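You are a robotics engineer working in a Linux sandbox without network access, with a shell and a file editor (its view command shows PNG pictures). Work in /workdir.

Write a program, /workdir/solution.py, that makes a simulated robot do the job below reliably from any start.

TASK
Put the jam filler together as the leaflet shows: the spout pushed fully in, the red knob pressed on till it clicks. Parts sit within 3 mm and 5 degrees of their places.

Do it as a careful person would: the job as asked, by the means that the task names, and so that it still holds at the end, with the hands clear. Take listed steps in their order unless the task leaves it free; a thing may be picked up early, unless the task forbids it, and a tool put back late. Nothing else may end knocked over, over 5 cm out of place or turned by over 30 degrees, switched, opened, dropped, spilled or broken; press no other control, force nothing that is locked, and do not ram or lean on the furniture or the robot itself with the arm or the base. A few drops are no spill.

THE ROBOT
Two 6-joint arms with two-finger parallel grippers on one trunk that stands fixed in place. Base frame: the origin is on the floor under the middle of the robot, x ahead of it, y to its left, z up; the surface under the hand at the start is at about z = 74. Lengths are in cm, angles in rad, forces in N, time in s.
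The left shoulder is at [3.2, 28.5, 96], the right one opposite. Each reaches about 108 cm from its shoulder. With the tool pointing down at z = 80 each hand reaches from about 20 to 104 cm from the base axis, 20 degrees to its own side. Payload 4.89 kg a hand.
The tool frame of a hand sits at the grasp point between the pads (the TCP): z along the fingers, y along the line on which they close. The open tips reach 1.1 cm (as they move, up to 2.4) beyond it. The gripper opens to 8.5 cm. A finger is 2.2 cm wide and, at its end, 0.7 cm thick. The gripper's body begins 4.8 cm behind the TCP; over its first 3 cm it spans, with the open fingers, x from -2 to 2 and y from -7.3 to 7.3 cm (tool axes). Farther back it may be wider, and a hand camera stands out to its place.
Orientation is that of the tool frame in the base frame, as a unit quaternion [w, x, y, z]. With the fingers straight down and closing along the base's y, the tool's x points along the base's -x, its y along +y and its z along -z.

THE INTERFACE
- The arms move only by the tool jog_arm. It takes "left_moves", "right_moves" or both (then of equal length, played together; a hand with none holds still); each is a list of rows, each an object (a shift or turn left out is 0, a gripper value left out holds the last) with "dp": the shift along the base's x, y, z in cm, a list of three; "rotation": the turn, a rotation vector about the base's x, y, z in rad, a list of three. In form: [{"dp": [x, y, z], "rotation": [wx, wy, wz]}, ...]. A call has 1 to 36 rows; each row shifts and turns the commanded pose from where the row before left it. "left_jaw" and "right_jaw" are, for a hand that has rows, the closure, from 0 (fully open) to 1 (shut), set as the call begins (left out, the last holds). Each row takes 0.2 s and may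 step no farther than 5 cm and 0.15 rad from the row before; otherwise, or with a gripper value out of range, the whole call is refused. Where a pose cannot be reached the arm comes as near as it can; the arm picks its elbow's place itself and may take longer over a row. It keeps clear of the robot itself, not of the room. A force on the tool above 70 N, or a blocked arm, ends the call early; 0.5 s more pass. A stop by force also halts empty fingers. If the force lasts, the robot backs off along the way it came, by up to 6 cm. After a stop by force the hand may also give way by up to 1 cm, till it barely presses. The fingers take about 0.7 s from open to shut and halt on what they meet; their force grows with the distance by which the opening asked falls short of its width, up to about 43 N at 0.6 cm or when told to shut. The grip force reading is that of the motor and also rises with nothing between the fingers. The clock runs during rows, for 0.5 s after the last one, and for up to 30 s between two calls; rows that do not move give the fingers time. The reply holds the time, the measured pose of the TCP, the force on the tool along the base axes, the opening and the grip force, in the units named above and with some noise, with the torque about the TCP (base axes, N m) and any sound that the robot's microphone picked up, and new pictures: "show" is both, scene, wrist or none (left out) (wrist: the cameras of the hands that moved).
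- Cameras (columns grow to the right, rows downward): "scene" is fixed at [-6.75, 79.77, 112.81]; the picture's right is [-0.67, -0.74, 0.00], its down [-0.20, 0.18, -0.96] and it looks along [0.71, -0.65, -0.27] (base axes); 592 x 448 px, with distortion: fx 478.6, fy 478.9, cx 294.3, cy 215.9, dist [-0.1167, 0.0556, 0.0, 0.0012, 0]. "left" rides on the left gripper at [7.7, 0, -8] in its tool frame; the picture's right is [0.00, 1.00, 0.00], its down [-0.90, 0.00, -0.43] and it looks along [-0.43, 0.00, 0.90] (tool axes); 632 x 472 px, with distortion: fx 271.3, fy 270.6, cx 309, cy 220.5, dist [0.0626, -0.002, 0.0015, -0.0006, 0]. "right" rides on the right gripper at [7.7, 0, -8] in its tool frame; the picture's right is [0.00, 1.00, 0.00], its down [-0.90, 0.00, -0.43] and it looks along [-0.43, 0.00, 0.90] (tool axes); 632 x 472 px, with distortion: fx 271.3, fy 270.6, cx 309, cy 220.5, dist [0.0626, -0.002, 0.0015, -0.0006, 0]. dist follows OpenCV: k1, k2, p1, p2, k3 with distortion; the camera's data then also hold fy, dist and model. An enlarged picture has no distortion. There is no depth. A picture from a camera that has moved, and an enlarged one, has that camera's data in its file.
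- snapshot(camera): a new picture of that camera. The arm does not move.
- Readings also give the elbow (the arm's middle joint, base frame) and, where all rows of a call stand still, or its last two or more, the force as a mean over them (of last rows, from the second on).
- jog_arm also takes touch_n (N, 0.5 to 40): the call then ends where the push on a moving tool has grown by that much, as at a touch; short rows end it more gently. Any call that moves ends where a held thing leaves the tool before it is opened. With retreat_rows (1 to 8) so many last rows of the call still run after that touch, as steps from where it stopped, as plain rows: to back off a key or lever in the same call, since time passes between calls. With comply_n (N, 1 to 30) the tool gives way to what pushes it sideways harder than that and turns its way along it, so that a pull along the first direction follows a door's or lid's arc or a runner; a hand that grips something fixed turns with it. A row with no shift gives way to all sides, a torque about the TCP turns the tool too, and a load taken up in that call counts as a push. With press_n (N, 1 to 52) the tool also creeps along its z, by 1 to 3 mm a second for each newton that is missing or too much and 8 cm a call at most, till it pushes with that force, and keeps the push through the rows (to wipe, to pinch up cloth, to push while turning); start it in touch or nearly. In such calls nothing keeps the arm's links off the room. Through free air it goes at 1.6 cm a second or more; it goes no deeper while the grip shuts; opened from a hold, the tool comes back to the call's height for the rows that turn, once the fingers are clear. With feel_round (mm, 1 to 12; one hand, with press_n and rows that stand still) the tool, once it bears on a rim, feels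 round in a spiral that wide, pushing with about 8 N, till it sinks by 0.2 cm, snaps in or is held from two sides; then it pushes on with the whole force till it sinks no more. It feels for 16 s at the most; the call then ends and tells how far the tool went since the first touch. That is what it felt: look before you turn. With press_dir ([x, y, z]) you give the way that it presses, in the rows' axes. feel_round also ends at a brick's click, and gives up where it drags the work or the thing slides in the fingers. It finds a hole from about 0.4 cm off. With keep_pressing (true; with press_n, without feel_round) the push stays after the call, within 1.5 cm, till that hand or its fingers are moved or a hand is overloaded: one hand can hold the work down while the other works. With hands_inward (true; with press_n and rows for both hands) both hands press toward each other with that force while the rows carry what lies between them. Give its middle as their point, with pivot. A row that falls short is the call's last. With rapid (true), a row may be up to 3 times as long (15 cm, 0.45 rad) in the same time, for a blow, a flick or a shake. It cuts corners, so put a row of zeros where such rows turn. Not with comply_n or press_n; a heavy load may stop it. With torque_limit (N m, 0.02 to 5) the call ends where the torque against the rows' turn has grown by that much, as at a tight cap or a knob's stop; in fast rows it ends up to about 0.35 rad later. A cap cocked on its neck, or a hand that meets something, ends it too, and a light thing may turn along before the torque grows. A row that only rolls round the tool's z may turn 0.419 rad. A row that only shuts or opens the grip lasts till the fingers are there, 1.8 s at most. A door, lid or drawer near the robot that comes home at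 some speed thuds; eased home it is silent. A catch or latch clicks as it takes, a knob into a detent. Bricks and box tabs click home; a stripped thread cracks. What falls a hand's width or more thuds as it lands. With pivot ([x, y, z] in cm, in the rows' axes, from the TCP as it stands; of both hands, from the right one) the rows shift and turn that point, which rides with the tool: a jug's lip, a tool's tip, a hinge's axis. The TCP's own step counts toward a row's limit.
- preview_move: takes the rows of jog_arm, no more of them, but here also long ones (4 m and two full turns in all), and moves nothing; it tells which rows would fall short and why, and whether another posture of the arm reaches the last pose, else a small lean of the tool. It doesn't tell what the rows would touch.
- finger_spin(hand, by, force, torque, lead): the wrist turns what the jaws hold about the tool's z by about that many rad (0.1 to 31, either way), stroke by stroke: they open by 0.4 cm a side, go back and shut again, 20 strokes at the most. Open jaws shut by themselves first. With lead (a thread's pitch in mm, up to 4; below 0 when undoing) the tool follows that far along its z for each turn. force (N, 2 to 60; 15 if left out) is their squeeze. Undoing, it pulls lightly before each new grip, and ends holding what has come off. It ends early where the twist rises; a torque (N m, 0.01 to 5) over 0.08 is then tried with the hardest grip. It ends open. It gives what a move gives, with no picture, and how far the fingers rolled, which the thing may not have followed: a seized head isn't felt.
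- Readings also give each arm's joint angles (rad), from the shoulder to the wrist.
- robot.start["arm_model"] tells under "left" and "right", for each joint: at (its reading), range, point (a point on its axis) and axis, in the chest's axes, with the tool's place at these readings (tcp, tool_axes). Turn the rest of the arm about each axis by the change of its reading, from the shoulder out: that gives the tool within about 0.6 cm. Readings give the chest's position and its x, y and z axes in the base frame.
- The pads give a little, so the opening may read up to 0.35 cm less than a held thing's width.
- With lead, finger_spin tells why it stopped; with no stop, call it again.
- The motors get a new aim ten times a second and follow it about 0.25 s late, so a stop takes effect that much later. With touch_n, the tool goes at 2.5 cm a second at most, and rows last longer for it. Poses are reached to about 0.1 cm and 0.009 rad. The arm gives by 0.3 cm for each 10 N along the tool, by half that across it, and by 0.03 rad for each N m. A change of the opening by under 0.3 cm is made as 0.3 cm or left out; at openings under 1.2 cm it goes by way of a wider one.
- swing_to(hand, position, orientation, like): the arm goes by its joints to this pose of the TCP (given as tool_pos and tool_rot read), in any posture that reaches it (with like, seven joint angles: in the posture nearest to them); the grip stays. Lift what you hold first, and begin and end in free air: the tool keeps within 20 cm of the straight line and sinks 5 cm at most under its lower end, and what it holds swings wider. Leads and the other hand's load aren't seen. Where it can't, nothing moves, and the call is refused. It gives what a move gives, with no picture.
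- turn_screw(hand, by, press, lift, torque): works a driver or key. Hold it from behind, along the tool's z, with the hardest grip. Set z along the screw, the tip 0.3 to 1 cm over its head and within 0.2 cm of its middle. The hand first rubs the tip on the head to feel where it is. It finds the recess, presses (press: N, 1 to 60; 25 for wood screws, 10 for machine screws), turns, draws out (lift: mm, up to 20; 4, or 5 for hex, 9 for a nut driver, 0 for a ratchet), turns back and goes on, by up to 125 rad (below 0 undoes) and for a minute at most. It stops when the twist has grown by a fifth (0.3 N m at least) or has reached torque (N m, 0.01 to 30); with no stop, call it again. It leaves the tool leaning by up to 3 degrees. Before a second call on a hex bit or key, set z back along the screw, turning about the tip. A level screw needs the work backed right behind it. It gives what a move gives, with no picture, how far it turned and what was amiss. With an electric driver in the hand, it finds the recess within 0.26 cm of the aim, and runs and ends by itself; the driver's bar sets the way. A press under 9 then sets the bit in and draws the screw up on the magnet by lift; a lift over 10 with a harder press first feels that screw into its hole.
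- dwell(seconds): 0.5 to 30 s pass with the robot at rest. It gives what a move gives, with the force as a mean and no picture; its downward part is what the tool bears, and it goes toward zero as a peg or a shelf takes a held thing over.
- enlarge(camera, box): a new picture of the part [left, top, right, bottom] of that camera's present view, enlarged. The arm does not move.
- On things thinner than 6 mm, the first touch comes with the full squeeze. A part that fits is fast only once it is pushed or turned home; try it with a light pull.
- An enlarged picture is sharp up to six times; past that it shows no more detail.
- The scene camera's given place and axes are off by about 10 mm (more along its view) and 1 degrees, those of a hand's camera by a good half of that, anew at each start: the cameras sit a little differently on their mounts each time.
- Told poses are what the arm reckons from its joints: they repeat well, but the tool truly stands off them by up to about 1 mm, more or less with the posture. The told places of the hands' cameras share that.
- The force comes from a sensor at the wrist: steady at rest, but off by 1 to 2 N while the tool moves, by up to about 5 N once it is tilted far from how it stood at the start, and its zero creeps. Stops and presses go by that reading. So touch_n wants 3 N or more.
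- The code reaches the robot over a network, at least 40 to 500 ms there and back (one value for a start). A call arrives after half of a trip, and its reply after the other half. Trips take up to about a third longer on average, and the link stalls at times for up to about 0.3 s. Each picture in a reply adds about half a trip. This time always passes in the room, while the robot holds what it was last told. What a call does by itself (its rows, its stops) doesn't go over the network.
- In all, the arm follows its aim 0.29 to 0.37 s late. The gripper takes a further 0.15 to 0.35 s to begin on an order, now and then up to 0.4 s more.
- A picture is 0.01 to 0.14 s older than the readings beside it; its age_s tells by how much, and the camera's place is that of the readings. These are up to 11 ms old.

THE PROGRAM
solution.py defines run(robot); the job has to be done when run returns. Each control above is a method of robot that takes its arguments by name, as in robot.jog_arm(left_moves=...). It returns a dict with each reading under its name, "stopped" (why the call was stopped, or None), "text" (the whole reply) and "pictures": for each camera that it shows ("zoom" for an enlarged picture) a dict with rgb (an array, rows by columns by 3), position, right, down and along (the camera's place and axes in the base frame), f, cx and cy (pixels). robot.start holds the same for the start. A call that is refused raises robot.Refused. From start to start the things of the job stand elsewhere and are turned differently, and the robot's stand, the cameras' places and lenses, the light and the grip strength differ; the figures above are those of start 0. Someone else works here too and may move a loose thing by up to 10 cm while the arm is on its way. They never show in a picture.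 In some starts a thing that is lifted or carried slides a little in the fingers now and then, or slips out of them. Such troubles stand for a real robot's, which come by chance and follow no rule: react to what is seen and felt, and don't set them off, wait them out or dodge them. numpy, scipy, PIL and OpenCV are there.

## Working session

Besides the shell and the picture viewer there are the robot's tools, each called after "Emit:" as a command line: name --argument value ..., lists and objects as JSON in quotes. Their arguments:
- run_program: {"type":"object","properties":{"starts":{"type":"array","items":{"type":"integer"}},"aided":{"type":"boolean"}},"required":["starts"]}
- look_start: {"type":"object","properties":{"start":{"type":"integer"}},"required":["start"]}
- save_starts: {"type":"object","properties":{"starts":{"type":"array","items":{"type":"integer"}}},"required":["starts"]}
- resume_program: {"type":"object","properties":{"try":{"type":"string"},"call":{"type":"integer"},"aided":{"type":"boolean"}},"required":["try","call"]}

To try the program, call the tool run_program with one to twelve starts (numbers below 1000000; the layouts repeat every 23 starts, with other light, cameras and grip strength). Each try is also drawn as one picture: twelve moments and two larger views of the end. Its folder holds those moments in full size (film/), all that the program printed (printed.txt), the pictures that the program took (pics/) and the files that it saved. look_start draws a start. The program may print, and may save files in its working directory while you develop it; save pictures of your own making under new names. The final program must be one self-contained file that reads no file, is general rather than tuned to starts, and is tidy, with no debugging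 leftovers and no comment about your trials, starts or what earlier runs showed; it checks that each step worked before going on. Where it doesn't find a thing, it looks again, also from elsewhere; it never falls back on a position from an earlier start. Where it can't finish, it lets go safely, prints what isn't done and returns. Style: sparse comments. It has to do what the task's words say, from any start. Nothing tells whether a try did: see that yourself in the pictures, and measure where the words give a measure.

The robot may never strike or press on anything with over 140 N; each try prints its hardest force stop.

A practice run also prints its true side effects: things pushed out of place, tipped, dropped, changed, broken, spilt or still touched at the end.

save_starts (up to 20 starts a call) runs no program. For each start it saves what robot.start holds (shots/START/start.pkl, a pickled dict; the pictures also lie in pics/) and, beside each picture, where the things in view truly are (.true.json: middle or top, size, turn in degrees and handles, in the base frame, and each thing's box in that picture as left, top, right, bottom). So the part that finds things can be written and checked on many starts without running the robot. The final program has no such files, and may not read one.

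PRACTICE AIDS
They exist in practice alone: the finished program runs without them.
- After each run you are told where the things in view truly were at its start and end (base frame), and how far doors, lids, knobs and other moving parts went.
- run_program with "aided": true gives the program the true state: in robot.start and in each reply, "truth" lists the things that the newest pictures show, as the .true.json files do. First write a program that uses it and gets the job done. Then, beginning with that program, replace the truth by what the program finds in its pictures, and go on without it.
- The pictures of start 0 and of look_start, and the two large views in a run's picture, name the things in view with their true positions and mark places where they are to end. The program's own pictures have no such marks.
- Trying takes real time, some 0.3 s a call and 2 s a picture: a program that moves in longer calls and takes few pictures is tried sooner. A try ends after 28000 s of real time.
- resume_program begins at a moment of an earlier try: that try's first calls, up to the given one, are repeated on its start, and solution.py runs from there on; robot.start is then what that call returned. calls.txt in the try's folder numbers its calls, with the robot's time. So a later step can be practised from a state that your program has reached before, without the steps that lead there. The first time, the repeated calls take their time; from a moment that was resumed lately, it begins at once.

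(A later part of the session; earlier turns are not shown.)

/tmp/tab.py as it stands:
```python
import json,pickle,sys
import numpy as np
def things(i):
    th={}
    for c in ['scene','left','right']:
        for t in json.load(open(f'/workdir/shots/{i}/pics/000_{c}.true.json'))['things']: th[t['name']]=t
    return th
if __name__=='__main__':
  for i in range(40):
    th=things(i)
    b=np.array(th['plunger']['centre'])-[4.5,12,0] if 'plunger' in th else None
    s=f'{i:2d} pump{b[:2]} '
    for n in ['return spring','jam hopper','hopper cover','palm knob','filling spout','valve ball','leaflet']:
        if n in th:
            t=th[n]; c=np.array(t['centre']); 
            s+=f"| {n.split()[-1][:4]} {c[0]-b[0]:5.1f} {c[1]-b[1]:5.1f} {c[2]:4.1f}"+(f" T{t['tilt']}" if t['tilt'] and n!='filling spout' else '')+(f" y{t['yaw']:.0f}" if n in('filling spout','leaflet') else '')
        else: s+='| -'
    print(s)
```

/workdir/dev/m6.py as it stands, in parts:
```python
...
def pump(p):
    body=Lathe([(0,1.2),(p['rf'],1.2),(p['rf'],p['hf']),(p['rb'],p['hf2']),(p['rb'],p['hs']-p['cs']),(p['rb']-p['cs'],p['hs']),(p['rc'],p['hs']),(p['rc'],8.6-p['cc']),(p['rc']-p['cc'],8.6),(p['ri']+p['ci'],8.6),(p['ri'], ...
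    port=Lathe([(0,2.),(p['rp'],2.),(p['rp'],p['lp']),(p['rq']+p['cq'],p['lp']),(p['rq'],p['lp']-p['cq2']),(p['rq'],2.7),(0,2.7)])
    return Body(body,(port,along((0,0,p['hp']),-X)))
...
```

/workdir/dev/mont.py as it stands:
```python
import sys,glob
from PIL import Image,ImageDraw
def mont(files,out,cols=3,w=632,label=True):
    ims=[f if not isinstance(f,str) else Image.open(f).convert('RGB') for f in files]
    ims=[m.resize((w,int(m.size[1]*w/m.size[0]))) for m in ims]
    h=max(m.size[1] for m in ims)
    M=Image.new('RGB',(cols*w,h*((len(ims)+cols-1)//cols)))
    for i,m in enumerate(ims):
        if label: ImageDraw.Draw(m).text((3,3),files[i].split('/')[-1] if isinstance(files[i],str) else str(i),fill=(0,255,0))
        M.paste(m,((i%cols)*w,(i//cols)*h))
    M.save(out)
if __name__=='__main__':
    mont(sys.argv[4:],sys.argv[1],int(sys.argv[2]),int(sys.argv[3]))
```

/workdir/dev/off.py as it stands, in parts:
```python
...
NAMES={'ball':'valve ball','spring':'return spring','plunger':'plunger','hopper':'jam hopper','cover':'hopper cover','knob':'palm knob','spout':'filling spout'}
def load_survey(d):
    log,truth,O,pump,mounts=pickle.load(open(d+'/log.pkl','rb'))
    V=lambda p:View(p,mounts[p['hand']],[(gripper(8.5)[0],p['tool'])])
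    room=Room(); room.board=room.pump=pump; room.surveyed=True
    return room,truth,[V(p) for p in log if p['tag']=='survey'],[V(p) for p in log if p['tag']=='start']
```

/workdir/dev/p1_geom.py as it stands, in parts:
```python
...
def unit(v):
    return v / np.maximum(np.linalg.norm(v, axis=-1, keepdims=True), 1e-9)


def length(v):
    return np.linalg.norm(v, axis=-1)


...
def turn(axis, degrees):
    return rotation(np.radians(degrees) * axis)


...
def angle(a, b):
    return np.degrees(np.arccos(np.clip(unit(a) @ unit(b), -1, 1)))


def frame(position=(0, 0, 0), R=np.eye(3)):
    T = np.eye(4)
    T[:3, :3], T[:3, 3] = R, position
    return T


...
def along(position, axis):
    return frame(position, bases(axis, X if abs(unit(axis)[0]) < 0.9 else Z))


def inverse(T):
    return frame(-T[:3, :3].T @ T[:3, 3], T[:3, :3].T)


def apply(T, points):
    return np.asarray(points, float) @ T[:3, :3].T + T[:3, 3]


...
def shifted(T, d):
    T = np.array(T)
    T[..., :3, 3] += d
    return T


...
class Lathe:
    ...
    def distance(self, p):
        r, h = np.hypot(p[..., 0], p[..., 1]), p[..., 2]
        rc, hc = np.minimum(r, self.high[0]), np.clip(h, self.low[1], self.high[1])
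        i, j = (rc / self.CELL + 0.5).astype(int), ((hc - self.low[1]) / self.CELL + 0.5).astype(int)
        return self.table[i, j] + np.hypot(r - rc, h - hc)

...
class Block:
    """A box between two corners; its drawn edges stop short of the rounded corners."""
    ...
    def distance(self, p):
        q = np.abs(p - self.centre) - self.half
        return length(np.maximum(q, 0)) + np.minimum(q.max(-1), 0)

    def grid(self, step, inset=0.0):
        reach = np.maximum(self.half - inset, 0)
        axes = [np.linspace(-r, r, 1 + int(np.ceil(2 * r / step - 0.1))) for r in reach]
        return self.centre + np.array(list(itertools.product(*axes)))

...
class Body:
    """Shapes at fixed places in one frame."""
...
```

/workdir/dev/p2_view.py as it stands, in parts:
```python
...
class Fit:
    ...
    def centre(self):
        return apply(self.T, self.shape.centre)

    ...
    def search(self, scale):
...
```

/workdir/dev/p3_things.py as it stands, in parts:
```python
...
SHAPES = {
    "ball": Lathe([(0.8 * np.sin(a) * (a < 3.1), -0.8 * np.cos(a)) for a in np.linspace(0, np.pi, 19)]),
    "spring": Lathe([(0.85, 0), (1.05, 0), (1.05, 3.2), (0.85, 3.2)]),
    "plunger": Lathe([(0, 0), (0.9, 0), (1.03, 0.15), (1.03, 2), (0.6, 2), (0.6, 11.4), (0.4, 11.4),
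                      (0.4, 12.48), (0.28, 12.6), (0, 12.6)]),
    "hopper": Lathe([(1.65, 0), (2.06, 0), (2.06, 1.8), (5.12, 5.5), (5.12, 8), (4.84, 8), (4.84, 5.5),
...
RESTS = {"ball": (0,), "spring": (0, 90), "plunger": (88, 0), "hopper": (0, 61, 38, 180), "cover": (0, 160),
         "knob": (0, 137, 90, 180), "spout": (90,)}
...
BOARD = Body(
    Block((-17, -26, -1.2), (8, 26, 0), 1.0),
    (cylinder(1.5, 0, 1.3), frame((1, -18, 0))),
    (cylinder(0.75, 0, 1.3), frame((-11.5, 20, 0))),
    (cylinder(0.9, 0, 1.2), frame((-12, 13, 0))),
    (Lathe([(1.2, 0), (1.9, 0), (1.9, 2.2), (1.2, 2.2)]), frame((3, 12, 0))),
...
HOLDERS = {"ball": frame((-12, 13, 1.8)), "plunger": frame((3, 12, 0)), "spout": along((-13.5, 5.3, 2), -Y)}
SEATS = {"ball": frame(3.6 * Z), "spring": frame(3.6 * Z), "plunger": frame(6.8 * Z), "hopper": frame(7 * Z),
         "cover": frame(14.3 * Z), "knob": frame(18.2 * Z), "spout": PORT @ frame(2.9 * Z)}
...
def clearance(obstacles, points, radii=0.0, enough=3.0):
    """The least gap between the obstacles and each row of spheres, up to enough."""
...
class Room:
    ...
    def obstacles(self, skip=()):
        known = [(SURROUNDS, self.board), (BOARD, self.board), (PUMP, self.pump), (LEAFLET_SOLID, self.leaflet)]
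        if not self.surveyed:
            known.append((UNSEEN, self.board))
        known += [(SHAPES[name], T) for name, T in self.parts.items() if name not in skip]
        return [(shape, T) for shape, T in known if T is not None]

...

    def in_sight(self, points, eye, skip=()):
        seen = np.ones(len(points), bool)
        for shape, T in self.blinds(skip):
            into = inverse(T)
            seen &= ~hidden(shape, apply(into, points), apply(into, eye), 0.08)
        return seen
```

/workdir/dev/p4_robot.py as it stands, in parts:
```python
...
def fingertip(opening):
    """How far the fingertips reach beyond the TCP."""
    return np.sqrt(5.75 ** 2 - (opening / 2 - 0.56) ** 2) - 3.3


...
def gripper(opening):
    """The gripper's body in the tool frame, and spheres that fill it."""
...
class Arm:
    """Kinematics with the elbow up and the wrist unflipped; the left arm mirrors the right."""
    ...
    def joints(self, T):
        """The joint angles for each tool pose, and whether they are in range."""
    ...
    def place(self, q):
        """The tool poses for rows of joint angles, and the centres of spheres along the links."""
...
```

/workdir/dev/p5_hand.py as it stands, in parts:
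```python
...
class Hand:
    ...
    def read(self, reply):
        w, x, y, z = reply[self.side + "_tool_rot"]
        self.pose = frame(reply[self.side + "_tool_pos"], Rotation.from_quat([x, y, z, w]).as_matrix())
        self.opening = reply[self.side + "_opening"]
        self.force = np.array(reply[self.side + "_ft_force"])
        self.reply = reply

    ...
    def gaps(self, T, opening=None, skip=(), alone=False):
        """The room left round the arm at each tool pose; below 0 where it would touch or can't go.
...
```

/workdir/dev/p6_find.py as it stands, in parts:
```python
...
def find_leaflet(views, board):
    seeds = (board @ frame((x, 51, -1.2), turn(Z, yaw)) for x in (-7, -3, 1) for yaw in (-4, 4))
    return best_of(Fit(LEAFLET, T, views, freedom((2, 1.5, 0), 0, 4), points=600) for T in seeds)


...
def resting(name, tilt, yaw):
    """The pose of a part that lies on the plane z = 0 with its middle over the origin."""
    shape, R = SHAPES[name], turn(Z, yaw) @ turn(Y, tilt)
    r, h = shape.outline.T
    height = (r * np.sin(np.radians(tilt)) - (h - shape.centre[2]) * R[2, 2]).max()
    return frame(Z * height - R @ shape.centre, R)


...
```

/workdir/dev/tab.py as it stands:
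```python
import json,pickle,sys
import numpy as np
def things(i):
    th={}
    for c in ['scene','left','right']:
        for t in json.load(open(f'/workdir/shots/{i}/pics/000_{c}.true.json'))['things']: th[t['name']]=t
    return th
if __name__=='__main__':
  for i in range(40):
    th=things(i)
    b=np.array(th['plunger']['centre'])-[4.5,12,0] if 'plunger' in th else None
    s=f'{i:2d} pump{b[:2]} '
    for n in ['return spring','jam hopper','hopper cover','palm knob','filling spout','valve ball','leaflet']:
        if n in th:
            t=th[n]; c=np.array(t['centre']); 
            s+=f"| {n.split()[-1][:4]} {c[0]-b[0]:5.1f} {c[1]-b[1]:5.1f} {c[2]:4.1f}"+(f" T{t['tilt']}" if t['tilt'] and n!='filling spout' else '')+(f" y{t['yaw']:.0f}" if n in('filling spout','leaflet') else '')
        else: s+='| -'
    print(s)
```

```bash
cd /workdir/dev; cat > p7_plan.py <<'E'


# ---------------------------------------------------------------- choosing a grip

# Width, distance from the axis, heights on the part, depths in the fingers, leans from the axis, price.
GRIPS = {
    "ball": [(1.6, 0, (0,), (0.45,), (0,), 0)],
    "spring": [(2.1, 0, (2.3,), (0.7, 0.4, 0.15), range(0, 91, 15), 0)],
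    "plunger": [(1.2, 0, (9.5, 6.5), (1.3, 0.45, 0.1), range(0, 91, 15), 0)],
    "hopper": [(0.3, side, (7,), (1.0, 0.4), range(0, 76, 15), 0) for side in (4.98, -4.98)]
    + [(4.12, 0, (0.6,), (1.1, 0.6), range(60, 181, 10), 0.3)],
    "cover": [(2.6, 0, (2.05,), (0.7, 0.45), (0, 15, 30), 0)],
    "knob": [(3.6, 0, (1.6,), (0.8, 0.4), range(0, 181, 15), 0)],
    "spout": [(2.3, 0, (2.95,), (0.9, 0.6, 0.3), (50, 60, 40, 75, 90), 0)],
}
# Measured back from each seat: where a part may be let go, and where it first meets the pump.
RELEASES = {"ball": (5.7, 6.0, 6.3), "spring": (3.7, 4.1, 4.5), "plunger": (0,), "hopper": (0, 0.8), "cover": (0,),
            "knob": (0.15,), "spout": (0,)}
ENTRIES = {"ball": (6.2,), "spring": (5,), "plunger": (1.8,), "hopper": (12.4, 1.6), "cover": (5.1,), "knob": (1.2,),
           "spout": (1.8,)}
SET_DOWN = {**RESTS, "hopper": (0, 61), "cover": (0,), "knob": (0, 57, 90), "plunger": (88,)}
SPINS = np.array([frame(R=turn(Z, a)) for a in range(0, 360, 15)])
FLIP = frame(3.2 * Z, turn(X, 180))
BACK = 6.0


class Grip:
    """A way to hold a part; hold is the part's pose in the tool frame."""

    def __init__(self, name, width, hold, spare, price):
        self.name, self.width, self.hold, self.spare, self.price = name, width, hold, spare, price

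    def fits(self):
        """Whether the fingers can come in round the part and close on it."""
        for opening, back in [(0.5, 0)] + [(self.spare, back) for back in (0, 1, 2, 4)]:
            _, points, radii = gripper(round(self.width + opening, 1))
            if (SHAPES[self.name].distance(apply(inverse(self.hold), points - back * Z)) - radii).min() < -0.05:
                return False
        return True


@functools.lru_cache(None)
def grips(name):
    found = []
    for width, side, heights, depths, leans, price in GRIPS[name]:
        leans = sorted({sign * lean for lean in leans for sign in (1, -1)})
        for height, depth, lean, spare in itertools.product(heights, depths, leans, (2.0, 1.0)):
            R = turn(Y, 180 - lean)
            hold = frame(Z * (fingertip(width) - depth) - R @ (0, side, height), R)
            extra = abs(abs(lean) - min(map(abs, leans))) / 70 + 0.4 * (lean < 0 and name == "spout")
            extra += 0.5 * heights.index(height) + 0.4 * depths.index(depth) + 0.6 * (2 - spare)
            found.append(Grip(name, width, hold, spare, price + extra))
    return sorted((grip for grip in found if grip.fits()), key=lambda grip: grip.price)


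def equivalents(name, T):
    """The poses in which a part looks the same as at T."""
    if name == "ball":
        return np.array([frame(T[:3, 3]) @ spin @ frame(R=turn(Y, lean)) for lean in (0, 15, -15, 30, -30)
                         for spin in SPINS])
    return np.vstack([T @ SPINS, T @ FLIP @ SPINS]) if name == "spring" else T @ SPINS


def rate(hand, name, T, width, spare, way):
    """A price for each tool pose, to be passed along way with the part and along the fingers without."""
    q, ok = hand.arm.joints(T)
    gap = np.where(ok, 3.0, -1.0)
    poses = [(shifted(T, share * way), width) for share in (0, 0.25, 0.6, 1)]
    poses += [(shifted(T, -back * T[:, :3, 2]), width + spare) for back in (0, 1.5, 3.5, BACK)]
    strain = Arm.strain(q)
    for some, opening in poses:
        live = np.flatnonzero(gap > 0.07)
        if len(live):
            gap[live] = np.minimum(gap[live], hand.gaps(some[live], opening, (name,), alone=True))
            strain[live] = np.maximum(strain[live], Arm.strain(hand.arm.joints(some[live])[0]))
    price = strain + np.maximum(0.6 - gap, 0) + 0.8 * (1 + T[:, 2, 2]) + 0.05 * np.abs(q[:, 5])
    return np.where(gap > 0.07, price, np.inf)


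class Goal:
    """Poses for a part, each with a price, and the straight way by which it leaves them."""

    def __init__(self, poses, prices, way):
        self.poses, self.prices, self.way = np.array(poses), np.array(prices), way

    def best(self, hand, name, hold, width, spare=1.0):
        """The cheapest tool pose, its price and the part's pose there."""
        T = self.poses @ inverse(hold)
        price = rate(hand, name, T, width, spare, self.way) + self.prices
        return T[price.argmin()], price.min(), self.poses[price.argmin()]


def seat_goal(name, room):
    seat = room.pump @ SEATS[name]
    options = [(T, 0.3 * k) for k, lift in enumerate(RELEASES[name])
               for T in equivalents(name, seat @ frame(lift * Z)) if T[:3, 2] @ seat[:3, 2] > 0]
    return Goal(*zip(*options), seat[:3, 2] * (ENTRIES[name][0] + 2.5 - RELEASES[name][0]))


def rest_goal(name, room, below=180):
    """Resting poses at the roomiest places on the board."""
    spots = apply(room.board, Block((-15, -24, 0), (6, 24, 0)).grid(1.5))
    others = [(shape, T) for shape, T in room.obstacles(skip=(name,)) if shape is not BOARD]
    free = clearance(others + [(Body(*BOARD.shapes[1:]), room.board)], spots[:, None] + 1.5 * Z, enough=12)
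    free = np.minimum(np.minimum(free, 2.7 + np.min((10.5, 26) - np.abs(apply(inverse(room.board), spots)[:, :2] - (-4.5, 0)), 1) - 0.5), 9)
    options = []
    for _ in range(3):
        spot, price = spots[free.argmax()], 0.1 * (9 - free.max())
        if free.max() > SHAPES[name].radius:
            for k, tilt in enumerate(tilt for tilt in SET_DOWN[name] if tilt < below):
                poses = [resting(name, tilt, yaw) for yaw in range(0, 360, 15)]
                poses += [T @ SPINS[12] for T in poses if tilt]
                options += [(shifted(T, spot), price + 0.8 * k) for T in poses]
        free[length(spots - spot) < 9] = 0
    return Goal(*zip(*options), 4 * Z) if options else None


def choose(name, hands, room, goal):
    """The best hand, grip and tool pose for taking a part to a goal, or None."""
    poses, lift = equivalents(name, room.parts[name]), room.way_out(name)
    source, best, cheapest = Goal(poses, np.zeros(len(poses)), lift), None, np.inf
    for grip in grips(name):
        if grip.price > cheapest:
            break
        for hand in hands:
            T, price, _ = source.best(hand, name, grip.hold, grip.width, grip.spare)
            if price + grip.price < cheapest:
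                price += grip.price + goal.best(hand, name, grip.hold, grip.width)[1]
                if price < cheapest:
                    best, cheapest = (hand, grip, T), price
    return best
E
python3 - <<'E'
s=open('/workdir/dev/p3_things.py').read()
s=s.replace('''    def in_sight(self''','''    def way_out(self, name):
        """The straight move that frees a part from where it lies."""
        T = inverse(self.pump @ SEATS[name]) @ self.parts[name]
        if length(T[:2, 3]) < 1.5 and -1 < T[2, 3] < 14 and T[2, 2] > 0.9:
            return (self.pump @ SEATS[name])[:3, 2] * max(ENTRIES[name][0] + 1.5 - T[2, 3], 2)
        return 4 * Z

    def in_sight(self''')
open('/workdir/dev/p3_things.py','w').write(s)
E
cat > g1.py <<'E'
exec(open('/workdir/dev/off.py').read())
import time
st=pickle.load(open('/workdir/shots/0/start.pkl','rb'))
class Rb: start=st
def true_room(d):
    fn=d+'/room.pkl'
    room,truth,vs,sv=load_survey(d)
    if os.path.exists(fn): room.leaflet,room.parts=pickle.load(open(fn,'rb')); return room
    room.leaflet=find_leaflet(vs[2:]+sv[:1],room.board).T
    for k in HOLDERS: room.parts[k]=room.board@HOLDERS[k]
    for k in ('cover','knob','hopper','spring'):
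        t=truth[NAMES[k]]; c=np.array(t['centre'])
        if t['tilt']<3: room.parts[k]=along(c-SHAPES[k].centre,Z)
        else:
            fs=[f for f in search(k,vs,room,c,2) if abs(angle(f.T[:3,2],Z)-t['tilt'])<20]
            a=fs[0].T[:3,2]; a=unit(a*(1,1,0))*np.sin(np.radians(t['tilt']))+Z*np.cos(np.radians(t['tilt']))
            room.parts[k]=along(c-a*SHAPES[k].centre[2],a)
    pickle.dump((room.leaflet,room.parts),open(fn,'wb')); return room
def show(plan,goal,name):
    h,g,T=plan; P,price,_=goal.best(h,name,g.hold,g.width)
    a=g.hold[:3,2]
    return f"{name}:{h.side[0]} w{g.width} th{np.degrees(np.arctan2(a[0],-a[2])):.0f} sp{g.spare:.0f} p{g.price:.1f} pick{angle(T[:3,2],-Z):.0f} place{angle(P[:3,2],-Z):.0f}/{price:.1f}"
if __name__=='__main__':
  for d in sys.argv[1:]:
    room=true_room(d); L,R=Hand(Rb,'left',room),Hand(Rb,'right',room); L.other,R.other=R,L
    out=[]
    for name in SHAPES:
        t0=time.time(); goal=seat_goal(name,room); plan=choose(name,(L,R),room,goal)
        if plan: out.append(show(plan,goal,name)+f' {time.time()-t0:.0f}s')
        else:
            goal=rest_goal(name,room,angle(room.parts[name][:3,2],Z)-20); plan=goal and choose(name,(L,R),room,goal)
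            out.append('REGRASP '+(show(plan,goal,name) if plan else name+' NONE')+f' {time.time()-t0:.0f}s')
        room.parts[name]=room.pump@SEATS[name]
    print(d[-7:],int(d.split('start')[1])%23,' | '.join(out),flush=True)
E
(python3 g1.py ../runs/017_* ../runs/018_start{48,57} > /tmp/o1 2>&1 &  python3 g1.py ../runs/018_start{58,59,6*} > /tmp/o2 2>&1; wait); cat /tmp/o1 /tmp/o2
```

```text
_start1 1 ball:r w1.6 th0 sp2 p0.0 pick0 place0/0.4 2s | spring:r w2.1 th-15 sp2 p0.2 pick15 place15/0.5 3s | plunger:l w1.2 th-15 sp2 p0.2 pick15 place15/0.1 0s | hopper:r w0.3 th-30 sp2 p0.8 pick30 place30/0.1 2s | cover:r w2.6 th-15 sp2 p0.2 pick15 place15/0.0 0s | knob:l w3.6 th-15 sp2 p0.2 pick15 place15/0.2 1s | spout:r w2.3 th40 sp2 p0.8 pick50 place50/0.6 7s
start10 10 ball:r w1.6 th0 sp2 p0.0 pick0 place0/0.4 2s | spring:r w2.1 th0 sp2 p0.0 pick0 place0/0.3 1s | plunger:l w1.2 th0 sp2 p0.0 pick0 place0/0.0 0s | hopper:r w0.3 th-30 sp2 p0.8 pick30 place30/0.1 4s | cover:r w2.6 th0 sp2 p0.0 pick14 place0/0.0 0s | REGRASP knob NONE 1s | spout:r w2.3 th40 sp2 p0.8 pick50 place50/0.6 8s
_start3 3 ball:r w1.6 th0 sp2 p0.0 pick0 place0/0.4 1s | spring:r w2.1 th75 sp2 p1.5 pick15 place75/1.6 3s | plunger:r w1.2 th0 sp2 p0.0 pick0 place0/0.0 0s | hopper:r w0.3 th-30 sp2 p0.8 pick30 place30/0.1 2s | cover:r w2.6 th0 sp2 p0.0 pick0 place0/0.0 0s | knob:r w3.6 th0 sp2 p0.0 pick0 place0/0.0 0s | spout:r w2.3 th40 sp2 p0.8 pick50 place50/0.6 6s
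_start6 6 ball:r w1.6 th0 sp2 p0.0 pick0 place0/0.5 2s | spring:r w2.1 th0 sp2 p0.0 pick0 place0/0.4 2s | plunger:l w1.2 th-15 sp2 p0.2 pick15 place15/0.1 0s | hopper:r w0.3 th-30 sp2 p0.8 pick30 place30/0.1 2s | cover:r w2.6 th-15 sp2 p0.2 pick15 place15/0.0 1s | knob:r w3.6 th-15 sp2 p0.2 pick15 place15/0.0 1s | spout:r w2.3 th40 sp2 p0.8 pick50 place50/0.6 7s
_start7 7 ball:r w1.6 th0 sp2 p0.0 pick0 place0/0.4 2s | spring:l w2.1 th-15 sp2 p0.2 pick15 place15/0.5 1s | plunger:l w1.2 th-15 sp2 p0.2 pick15 place15/0.1 0s | hopper:r w0.3 th-30 sp2 p0.8 pick30 place30/0.1 2s | cover:r w2.6 th-15 sp2 p0.2 pick15 place15/0.0 1s | knob:r w3.6 th-15 sp2 p0.2 pick15 place15/0.0 1s | spout:r w2.3 th40 sp2 p0.8 pick50 place50/0.6 7s
_start8 8 ball:r w1.6 th0 sp2 p0.0 pick0 place0/0.4 2s | spring:r w2.1 th-15 sp2 p0.2 pick15 place15/0.5 2s | plunger:l w1.2 th-15 sp2 p0.2 pick15 place15/0.0 0s | hopper:r w4.12 th80 sp2 p0.6 pick19 place80/1.9 2s | cover:r w2.6 th0 sp2 p0.0 pick0 place0/0.0 0s | knob:r w3.6 th0 sp2 p0.0 pick0 place0/0.0 0s | spout:r w2.3 th40 sp2 p0.8 pick50 place50/0.6 8s
start48 2 ball:r w1.6 th0 sp2 p0.0 pick0 place0/0.4 2s | spring:r w2.1 th0 sp2 p0.0 pick0 place0/0.4 1s | plunger:l w1.2 th-15 sp2 p0.2 pick15 place15/0.1 0s | REGRASP hopper NONE 2s | cover:r w2.6 th-15 sp2 p0.2 pick19 place15/0.0 0s | knob:l w3.6 th-15 sp2 p0.2 pick15 place15/0.2 2s | spout:r w2.3 th40 sp2 p0.8 pick50 place50/0.6 7s
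start57 11 ball:r w1.6 th0 sp2 p0.0 pick0 place0/0.4 2s | spring:r w2.1 th0 sp2 p0.0 pick0 place0/0.3 1s | plunger:r w1.2 th0 sp2 p0.0 pick0 place0/0.0 0s | hopper:r w0.3 th-30 sp2 p0.8 pick30 place30/0.1 3s | cover:r w2.6 th0 sp2 p0.0 pick14 place0/0.0 0s | knob:r w3.6 th0 sp2 p0.0 pick0 place0/0.0 0s | spout:r w2.3 th40 sp2 p0.8 pick50 place50/0.6 9s
start58 12 ball:r w1.6 th0 sp2 p0.0 pick0 place0/0.4 2s | spring:r w2.1 th-15 sp2 p0.2 pick15 place15/0.5 2s | plunger:r w1.2 th0 sp2 p0.0 pick0 place0/0.0 0s | hopper:r w4.12 th80 sp2 p1.0 pick24 place80/1.5 2s | cover:r w2.6 th0 sp2 p0.0 pick10 place0/0.0 0s | REGRASP knob:l w3.6 th-165 sp2 p2.4 pick28 place75/3.0 6s | spout:r w2.3 th40 sp2 p0.8 pick50 place50/0.6 6s
start59 13 ball:r w1.6 th0 sp2 p0.0 pick0 place0/0.4 1s | spring:r w2.1 th0 sp2 p0.0 pick0 place0/0.3 1s | plunger:r w1.2 th0 sp2 p0.0 pick0 place0/0.0 0s | hopper:r w0.3 th-30 sp2 p0.8 pick30 place30/0.1 2s | cover:r w2.6 th0 sp2 p0.0 pick11 place0/0.0 0s | knob:r w3.6 th-15 sp2 p0.2 pick15 place15/0.0 0s | spout:r w2.3 th40 sp2 p0.8 pick50 place50/0.6 5s
start60 14 ball:r w1.6 th0 sp2 p0.0 pick0 place0/0.4 2s | spring:l w2.1 th-30 sp2 p0.4 pick30 place30/0.7 3s | plunger:l w1.2 th-15 sp2 p0.2 pick15 place15/0.0 0s | hopper:r w0.3 th-30 sp2 p0.8 pick30 place30/0.1 2s | cover:r w2.6 th0 sp2 p0.0 pick0 place0/0.0 0s | knob:r w3.6 th-15 sp2 p0.2 pick15 place15/0.0 1s | spout:r w2.3 th40 sp2 p0.8 pick50 place50/0.6 6s
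start61 15 ball:r w1.6 th0 sp2 p0.0 pick0 place0/0.4 1s | REGRASP spring NONE 3s | plunger:r w1.2 th0 sp2 p0.0 pick0 place0/0.0 0s | hopper:r w4.12 th80 sp2 p0.6 pick20 place80/1.6 2s | cover:r w2.6 th0 sp2 p0.0 pick0 place0/0.0 0s | knob:r w3.6 th0 sp2 p0.0 pick0 place0/0.0 0s | spout:r w2.3 th40 sp2 p0.8 pick50 place50/0.6 6s
start62 16 ball:r w1.6 th0 sp2 p0.0 pick0 place0/0.4 2s | spring:r w2.1 th0 sp2 p0.0 pick0 place0/0.3 1s | plunger:r w1.2 th0 sp2 p0.0 pick0 place0/0.0 0s | hopper:r w0.3 th-30 sp2 p0.8 pick30 place30/0.1 2s | cover:r w2.6 th0 sp2 p0.0 pick10 place0/0.0 0s | REGRASP knob NONE 2s | spout:r w2.3 th40 sp2 p0.8 pick50 place50/0.6 9s
start63 17 ball:r w1.6 th0 sp2 p0.0 pick0 place0/0.4 2s | spring:r w2.1 th0 sp2 p0.0 pick0 place0/0.3 1s | plunger:l w1.2 th0 sp2 p0.0 pick0 place0/0.0 0s | hopper:r w4.12 th80 sp2 p1.0 pick27 place80/1.8 2s | cover:r w2.6 th0 sp2 p0.0 pick0 place0/0.0 0s | REGRASP knob:r w3.6 th-150 sp2 p2.1 pick13 place60/2.9 14s | spout:r w2.3 th40 sp2 p0.8 pick50 place50/0.6 10s
start65 19 ball:r w1.6 th0 sp2 p0.0 pick0 place0/0.4 2s | spring:r w2.1 th0 sp2 p0.0 pick0 place0/0.3 1s | plunger:l w1.2 th-15 sp2 p0.2 pick15 place15/0.0 0s | hopper:r w0.3 th-30 sp2 p0.8 pick30 place30/0.1 2s | cover:r w2.6 th0 sp2 p0.0 pick0 place0/0.0 0s | knob:r w3.6 th0 sp2 p0.0 pick0 place0/0.0 0s | spout:r w2.3 th40 sp2 p0.8 pick50 place50/0.6 8s
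start66 20 ball:r w1.6 th0 sp2 p0.0 pick0 place0/0.4 1s | spring:r w2.1 th0 sp2 p0.0 pick0 place0/0.4 1s | plunger:l w1.2 th-15 sp2 p0.2 pick15 place15/0.1 0s | REGRASP hopper NONE 1s | cover:r w2.6 th-15 sp2 p0.2 pick15 place15/0.0 0s | knob:l w3.6 th-15 sp2 p0.2 pick15 place15/0.2 1s | spout:r w2.3 th40 sp2 p0.8 pick50 place50/0.6 6s
start68 22 ball:r w1.6 th0 sp2 p0.0 pick0 place0/0.4 1s | spring:r w2.1 th-15 sp2 p0.2 pick15 place15/0.5 2s | plunger:l w1.2 th-15 sp2 p0.2 pick15 place15/0.1 0s | REGRASP hopper NONE 0s | cover:r w2.6 th-15 sp2 p0.2 pick15 place15/0.0 0s | knob:r w3.6 th-15 sp2 p0.2 pick15 place15/0.0 1s | spout:r w2.3 th40 sp2 p0.8 pick50 place50/0.6 5s
```

```bash
cd /workdir/dev; cat > g2.py <<'E'
import sys
args=sys.argv[1:]; sys.argv=sys.argv[:1]
exec(open('/workdir/dev/g1.py').read())
d,name=args[:2]
room=true_room(d); L,R=Hand(Rb,'left',room),Hand(Rb,'right',room); L.other,R.other=R,L
for n in SHAPES:
    if n==name: break
    room.parts[n]=room.pump@SEATS[n]
print(name,np.round(room.parts[name][:3,3],1),np.round(room.parts[name][:3,2],2),'pump',np.round(room.pump[:3,3],1),'leaf',np.round(apply(room.leaflet,[(-9.65,-21,0),(9.65,-21,0)]),1))
goal=seat_goal(name,room); poses=equivalents(name,room.parts[name])
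src=Goal(poses,np.zeros(len(poses)),room.way_out(name))
for g in grips(name):
    a=g.hold[:3,2]; o=f"w{g.width} th{np.degrees(np.arctan2(a[0],-a[2])):.0f} sp{g.spare:.0f} p{g.price:.1f}"
    row=[]
    for h in (L,R):
        T=poses@inverse(g.hold); ok=h.arm.joints(T)[1]
        g0=h.gaps(T,g.width,(name,),alone=True)
        row.append((int(ok.sum()),round(g0.max(),2),round(src.best(h,name,g.hold,g.width,g.spare)[1],1),round(goal.best(h,name,g.hold,g.width)[1],1)))
    if max(r[1] for r in row)>float(args[2]) and g.spare==float(args[3]): print(o,[tuple(map(float,r)) for r in row])
E
python3 g2.py ../runs/017_start10 knob -2 2| head -12;  python3 g2.py ../runs/018_start48 hopper -2 1 | head -30;  python3 g2.py ../runs/018_start61 spring -1.5 1| head -30
```

```text
knob [85.7  7.  74. ] [0. 0. 1.] pump [76.  -6.  75.1] leaf [[57.9 24.6 73.9]
 [77.2 24.2 73.9]]
w3.6 th-15 sp2 p0.2 [(18.0, -0.53, inf, 0.0), (10.0, -0.52, inf, 0.0)]
w3.6 th15 sp2 p0.2 [(17.0, -0.53, inf, 0.1), (8.0, -0.53, inf, 0.1)]
w3.6 th-30 sp2 p0.4 [(14.0, -0.54, inf, 0.1), (11.0, -0.52, inf, 0.1)]
w3.6 th30 sp2 p0.4 [(13.0, -0.54, inf, 0.2), (9.0, -0.52, inf, 0.2)]
w3.6 th-15 sp2 p0.6 [(18.0, -0.26, inf, 0.0), (10.0, -0.26, inf, 0.0)]
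w3.6 th15 sp2 p0.6 [(17.0, -0.26, inf, 0.1), (8.0, -0.26, inf, 0.1)]
w3.6 th-45 sp2 p0.6 [(14.0, -0.28, inf, 0.2), (11.0, -0.28, inf, 0.2)]
w3.6 th45 sp2 p0.6 [(13.0, -0.1, inf, 0.3), (9.0, -0.51, inf, 0.3)]
w3.6 th-30 sp2 p0.8 [(14.0, -1.29, inf, 0.1), (11.0, -0.48, inf, 0.1)]
w3.6 th30 sp2 p0.8 [(13.0, -1.29, inf, 0.2), (9.0, -0.48, inf, 0.2)]
hopper [ 95.3 -27.1  75.8] [ 0.88 -0.1   0.47] pump [86.  -6.1 75.2] leaf [[71.  23.2 74. ]
 [90.2 24.9 74. ]]
w4.12 th-80 sp1 p1.2 [(0.0, -9.0, inf, inf), (8.0, 0.54, 0.1, inf)]
w4.12 th80 sp1 p1.2 [(0.0, -9.0, inf, inf), (5.0, 0.05, inf, inf)]
w4.12 th-90 sp1 p1.3 [(0.0, -9.0, inf, inf), (9.0, 0.56, 0.2, inf)]
w4.12 th90 sp1 p1.3 [(0.0, -9.0, inf, inf), (5.0, -0.04, inf, inf)]
w4.12 th-100 sp1 p1.5 [(0.0, -9.0, inf, inf), (10.0, 0.5, 0.3, inf)]
w4.12 th100 sp1 p1.5 [(0.0, -9.0, inf, inf), (4.0, -0.56, inf, inf)]
w4.12 th-80 sp1 p1.6 [(0.0, -9.0, inf, inf), (8.0, 0.63, 0.1, inf)]
w4.12 th80 sp1 p1.6 [(0.0, -9.0, inf, inf), (5.0, 0.51, 0.9, inf)]
w4.12 th-110 sp1 p1.6 [(0.0, -9.0, inf, inf), (9.0, -0.38, inf, inf)]
w4.12 th110 sp1 p1.6 [(0.0, -9.0, inf, inf), (4.0, -0.52, inf, inf)]
w4.12 th-90 sp1 p1.7 [(0.0, -9.0, inf, inf), (9.0, 0.64, 0.1, inf)]
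w4.12 th90 sp1 p1.7 [(0.0, -9.0, inf, inf), (5.0, 0.39, 1.3, inf)]
w4.12 th-120 sp1 p1.8 [(0.0, -9.0, inf, inf), (9.0, -0.73, inf, inf)]
w4.12 th-100 sp1 p1.9 [(0.0, -9.0, inf, inf), (10.0, 0.58, 0.2, inf)]
w4.12 th100 sp1 p1.9 [(0.0, -9.0, inf, inf), (3.0, -0.23, inf, inf)]
w4.12 th-110 sp1 p2.0 [(0.0, -9.0, inf, inf), (9.0, -0.04, inf, inf)]
w4.12 th110 sp1 p2.0 [(0.0, -9.0, inf, inf), (3.0, -1.28, inf, inf)]
spring [83.3 11.8 75. ] [-0.08  0.99  0.12] pump [ 81.  -16.1  75.2] leaf [[72.4 14.4 74. ]
 [91.7 14.4 74. ]]
w2.1 th-30 sp1 p1.0 [(13.0, -0.96, inf, 0.7), (7.0, -3.64, inf, 0.7)]
w2.1 th30 sp1 p1.0 [(13.0, -0.96, inf, 0.8), (7.0, -3.64, inf, 0.8)]
w2.1 th-45 sp1 p1.2 [(15.0, -1.47, inf, 0.9), (8.0, -1.18, inf, 0.9)]
w2.1 th-30 sp1 p1.4 [(14.0, -0.84, inf, 0.5), (7.0, -3.35, inf, 0.5)]
w2.1 th30 sp1 p1.4 [(14.0, -0.84, inf, 0.6), (7.0, -3.35, inf, 0.6)]
w2.1 th-60 sp1 p1.5 [(17.0, -0.19, inf, 1.1), (9.0, -0.12, inf, 1.1)]
w2.1 th60 sp1 p1.5 [(17.0, -0.19, inf, 1.2), (9.0, -0.12, inf, 1.1)]
w2.1 th-45 sp1 p1.6 [(15.0, -1.46, inf, 0.8), (8.0, -1.17, inf, 0.8)]
w2.1 th-75 sp1 p1.7 [(17.0, -0.7, inf, 1.2), (12.0, -0.7, inf, 1.2)]
w2.1 th75 sp1 p1.7 [(17.0, 0.04, inf, 1.6), (12.0, 0.04, inf, 1.3)]
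w2.1 th-30 sp1 p1.8 [(14.0, -0.75, inf, 0.4), (7.0, -3.11, inf, 0.4)]
w2.1 th30 sp1 p1.8 [(14.0, -0.75, inf, 0.5), (7.0, -3.11, inf, 0.4)]
w2.1 th-60 sp1 p1.9 [(17.0, -0.1, inf, 1.0), (9.0, 0.12, inf, 1.0)]
w2.1 th60 sp1 p1.9 [(17.0, -0.1, inf, 1.1), (9.0, 0.12, inf, 1.0)]
w2.1 th-90 sp1 p1.9 [(18.0, -0.63, inf, inf), (12.0, -0.63, inf, inf)]
w2.1 th90 sp1 p1.9 [(18.0, -0.92, inf, inf), (12.0, -0.92, inf, inf)]
w2.1 th-45 sp1 p2.0 [(15.0, -1.45, inf, 0.6), (8.0, -1.13, inf, 0.6)]
w2.1 th-75 sp1 p2.1 [(17.0, -0.46, inf, 1.2), (12.0, -0.46, inf, 1.2)]
w2.1 th75 sp1 p2.1 [(17.0, 0.32, inf, 1.6), (12.0, 0.32, inf, 1.3)]
w2.1 th-60 sp1 p2.3 [(17.0, -0.02, inf, 0.9), (9.0, 0.24, inf, 0.9)]
w2.1 th60 sp1 p2.3 [(17.0, -0.02, inf, 1.0), (9.0, 0.11, inf, 0.9)]
w2.1 th-90 sp1 p2.3 [(18.0, -0.37, inf, inf), (12.0, -0.37, inf, inf)]
w2.1 th90 sp1 p2.3 [(18.0, -0.67, inf, inf), (12.0, -0.67, inf, inf)]
w2.1 th-75 sp1 p2.5 [(17.0, -0.26, inf, 1.2), (12.0, -0.26, inf, 1.2)]
w2.1 th75 sp1 p2.5 [(17.0, 0.55, inf, 1.5), (12.0, 0.55, inf, 1.2)]
w2.1 th-90 sp1 p2.7 [(18.0, -0.16, inf, inf), (12.0, -0.16, inf, inf)]
w2.1 th90 sp1 p2.7 [(18.0, -0.45, inf, inf), (12.0, -0.45, inf, inf)]
```

```bash
cd /workdir/dev; cat > g3.py <<'E'
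import sys
args=sys.argv[1:]; sys.argv=sys.argv[:1]
exec(open('/workdir/dev/g1.py').read())
d,name=args[:2]
room=true_room(d); L,R=Hand(Rb,'left',room),Hand(Rb,'right',room); L.other,R.other=R,L
for n in SHAPES:
    if n==name: break
    room.parts[n]=room.pump@SEATS[n]
def why(h,T,op):
    q,ok=h.arm.joints(T[None])
    if not ok[0]: return -9,'ik'+str(np.round(q[0],1))
    _,p,r=gripper(round(op,1)); P=np.vstack([apply(T,p),h.arm.place(q)[1][0]]); r=np.r_[r,Arm.RADII]; best=(9,'')
    for body,B in room.obstacles((name,)):
        nm=[k for k,v in {**globals(),**SHAPES}.items() if v is body][0]
        g=body.distance(apply(inverse(B),P))-r; i=g.argmin()
        if g[i]<best[0]: best=(round(float(g[i]),2),nm+(str(np.round(p[i],1)) if i<len(p) else f' link{i-len(p)}'))
    return best
def report(h,g,goal,sp):
    res=[]
    for P in goal.poses:
        T=P@inverse(g.hold)
        st=[(shifted(T,s*goal.way),g.width,f'way{s}') for s in (0,.25,.6,1)]+[(shifted(T,-b*T[:3,2]),g.width+sp,f'back{b}') for b in (0,1.5,3.5,6)]
        res.append(min((*why(h,A,o),t,np.round(T[:3,2],1).tolist()) for A,o,t in st))
    return max(res)
goal=seat_goal(name,room); poses=equivalents(name,room.parts[name])
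src=Goal(poses,np.zeros(len(poses)),room.way_out(name))
ths=eval(args[2])
for g in grips(name):
    a=g.hold[:3,2]; th=round(np.degrees(np.arctan2(a[0],-a[2])))
    if th in ths and g.spare==1:
        for h in (L,R):
            if h.side[0] in args[3]: print(f"w{g.width} th{th} p{g.price:.1f}",h.side[0],report(h,g,src,g.spare) if 'p' in args[4] else '',report(h,g,goal,1) if 'g' in args[4] else '')
E
python3 g3.py ../runs/017_start10 knob '(0,15,-15)' lr p;  python3 g3.py ../runs/018_start48 hopper '(80,90,-80,-70)' r pg;  python3 g3.py ../runs/018_start61 spring '(75,60)' lr p
```

```text
w3.6 th0 p0.6 l (-2.33, 'LEAFLET_SOLID link13', 'back0', [-0.0, 0.0, -1.0]) 
w3.6 th0 p0.6 r (-9, 'ik[0.4 1.4 0.  1.4 1.6 3. ]', 'back6', [0.0, 0.0, -1.0]) 
w3.6 th-15 p0.8 l (-0.56, 'BOARD[1.1 2.5 2.3]', 'way0', [0.0, 0.3, -1.0]) 
w3.6 th-15 p0.8 r (-0.56, 'BOARD[1.1 2.5 2.3]', 'way0', [0.0, 0.3, -1.0]) 
w3.6 th15 p0.8 l (-0.56, 'BOARD[-1.1 -2.5  2.3]', 'way0', [0.2, 0.2, -1.0]) 
w3.6 th15 p0.8 r (-0.56, 'BOARD[-1.1 -2.5  2.3]', 'way0', [0.2, 0.2, -1.0]) 
w3.6 th0 p1.0 l (-2.04, 'LEAFLET_SOLID link13', 'back0', [-0.0, 0.0, -1.0]) 
w3.6 th0 p1.0 r (-9, 'ik[0.4 1.4 0.  1.4 1.6 3. ]', 'back6', [0.0, 0.0, -1.0]) 
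w3.6 th-15 p1.2 l (-0.26, 'BOARD[1.1 2.5 2.3]', 'way0', [0.0, 0.3, -1.0]) 
w3.6 th-15 p1.2 r (-0.26, 'BOARD[1.1 2.5 2.3]', 'way0', [0.0, 0.3, -1.0]) 
w3.6 th15 p1.2 l (-0.26, 'BOARD[-1.1 -2.5  2.3]', 'way0', [0.0, 0.3, -1.0]) 
w3.6 th15 p1.2 r (-0.26, 'BOARD[-1.1 -2.5  2.3]', 'way0', [0.0, 0.3, -1.0]) 
w4.12 th-80 p1.2 r (0.53, 'BOARD[ 0.5 -3.7  1.2]', 'back0', [0.3, -0.0, -1.0]) (-1.44, 'cover link15', 'back0', [0.9, 0.5, -0.2])
w4.12 th80 p1.2 r (0.05, 'SURROUNDS[-1.1 -2.8  2.3]', 'way0', [0.3, -0.3, -0.9]) (-2.59, 'BOARD link15', 'back0', [0.9, -0.5, -0.2])
w4.12 th90 p1.3 r (-0.04, 'SURROUNDS[-1.1 -2.8  2.3]', 'way0', [0.4, -0.3, -0.8]) (-9, 'ik[0.6 1.6 0.2 3.3 2.9 3.1]', 'way1', [0.7, -0.7, 0.0])
w4.12 th-80 p1.6 r (0.57, 'SURROUNDS[ 1.1 -2.8  2.3]', 'way0', [0.3, 0.2, -0.9]) (-1.12, 'SURROUNDS link15', 'back0', [0.9, 0.5, -0.2])
w4.12 th80 p1.6 r (0.51, 'SURROUNDS[-1.1 -2.8  2.3]', 'way0', [0.3, -0.3, -0.9]) (-2.27, 'BOARD link15', 'back0', [0.9, -0.5, -0.2])
w4.12 th90 p1.7 r (0.39, 'SURROUNDS[-1.1 -2.8  2.3]', 'way0', [0.4, -0.3, -0.8]) (-9, 'ik[0.6 1.6 0.2 3.3 2.9 3.1]', 'way1', [0.7, -0.7, 0.0])
w2.1 th60 p1.5 l (-0.95, 'plunger[ 8.6 -0.4 -9.7]', 'back3.5', [0.2, 0.6, -0.8]) 
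w2.1 th60 p1.5 r (-0.95, 'plunger[ 8.6 -0.4 -9.7]', 'back3.5', [0.2, 0.6, -0.8]) 
w2.1 th75 p1.7 l (-0.22, 'LEAFLET_SOLID[-4.7  0.5 -9.2]', 'way1', [-0.0, 0.4, -0.9]) 
w2.1 th75 p1.7 r (-0.22, 'LEAFLET_SOLID[-4.7  0.5 -9.2]', 'way1', [-0.0, 0.4, -0.9]) 
w2.1 th60 p1.9 l (-0.84, 'SURROUNDS[1.1 2.3 2.4]', 'back0', [0.4, 0.6, -0.7]) 
w2.1 th60 p1.9 r (-0.84, 'SURROUNDS[1.1 2.3 2.4]', 'back0', [0.4, 0.6, -0.7]) 
w2.1 th75 p2.1 l (-0.11, 'LEAFLET_SOLID[-4.7  0.5 -9.2]', 'way1', [-0.0, 0.4, -0.9]) 
w2.1 th75 p2.1 r (-0.11, 'LEAFLET_SOLID[-4.7  0.5 -9.2]', 'way1', [-0.0, 0.4, -0.9]) 
w2.1 th60 p2.3 l (-0.67, 'SURROUNDS[1.1 2.3 2.4]', 'back0', [0.4, 0.6, -0.7]) 
w2.1 th60 p2.3 r (-0.67, 'SURROUNDS[1.1 2.3 2.4]', 'back0', [0.4, 0.6, -0.7]) 
w2.1 th75 p2.5 l (0.04, 'SURROUNDS[1.1 2.3 2.4]', 'back0', [0.2, 0.4, -0.9]) 
w2.1 th75 p2.5 r (0.04, 'SURROUNDS[1.1 2.3 2.4]', 'back0', [0.2, 0.4, -0.9]) 
```

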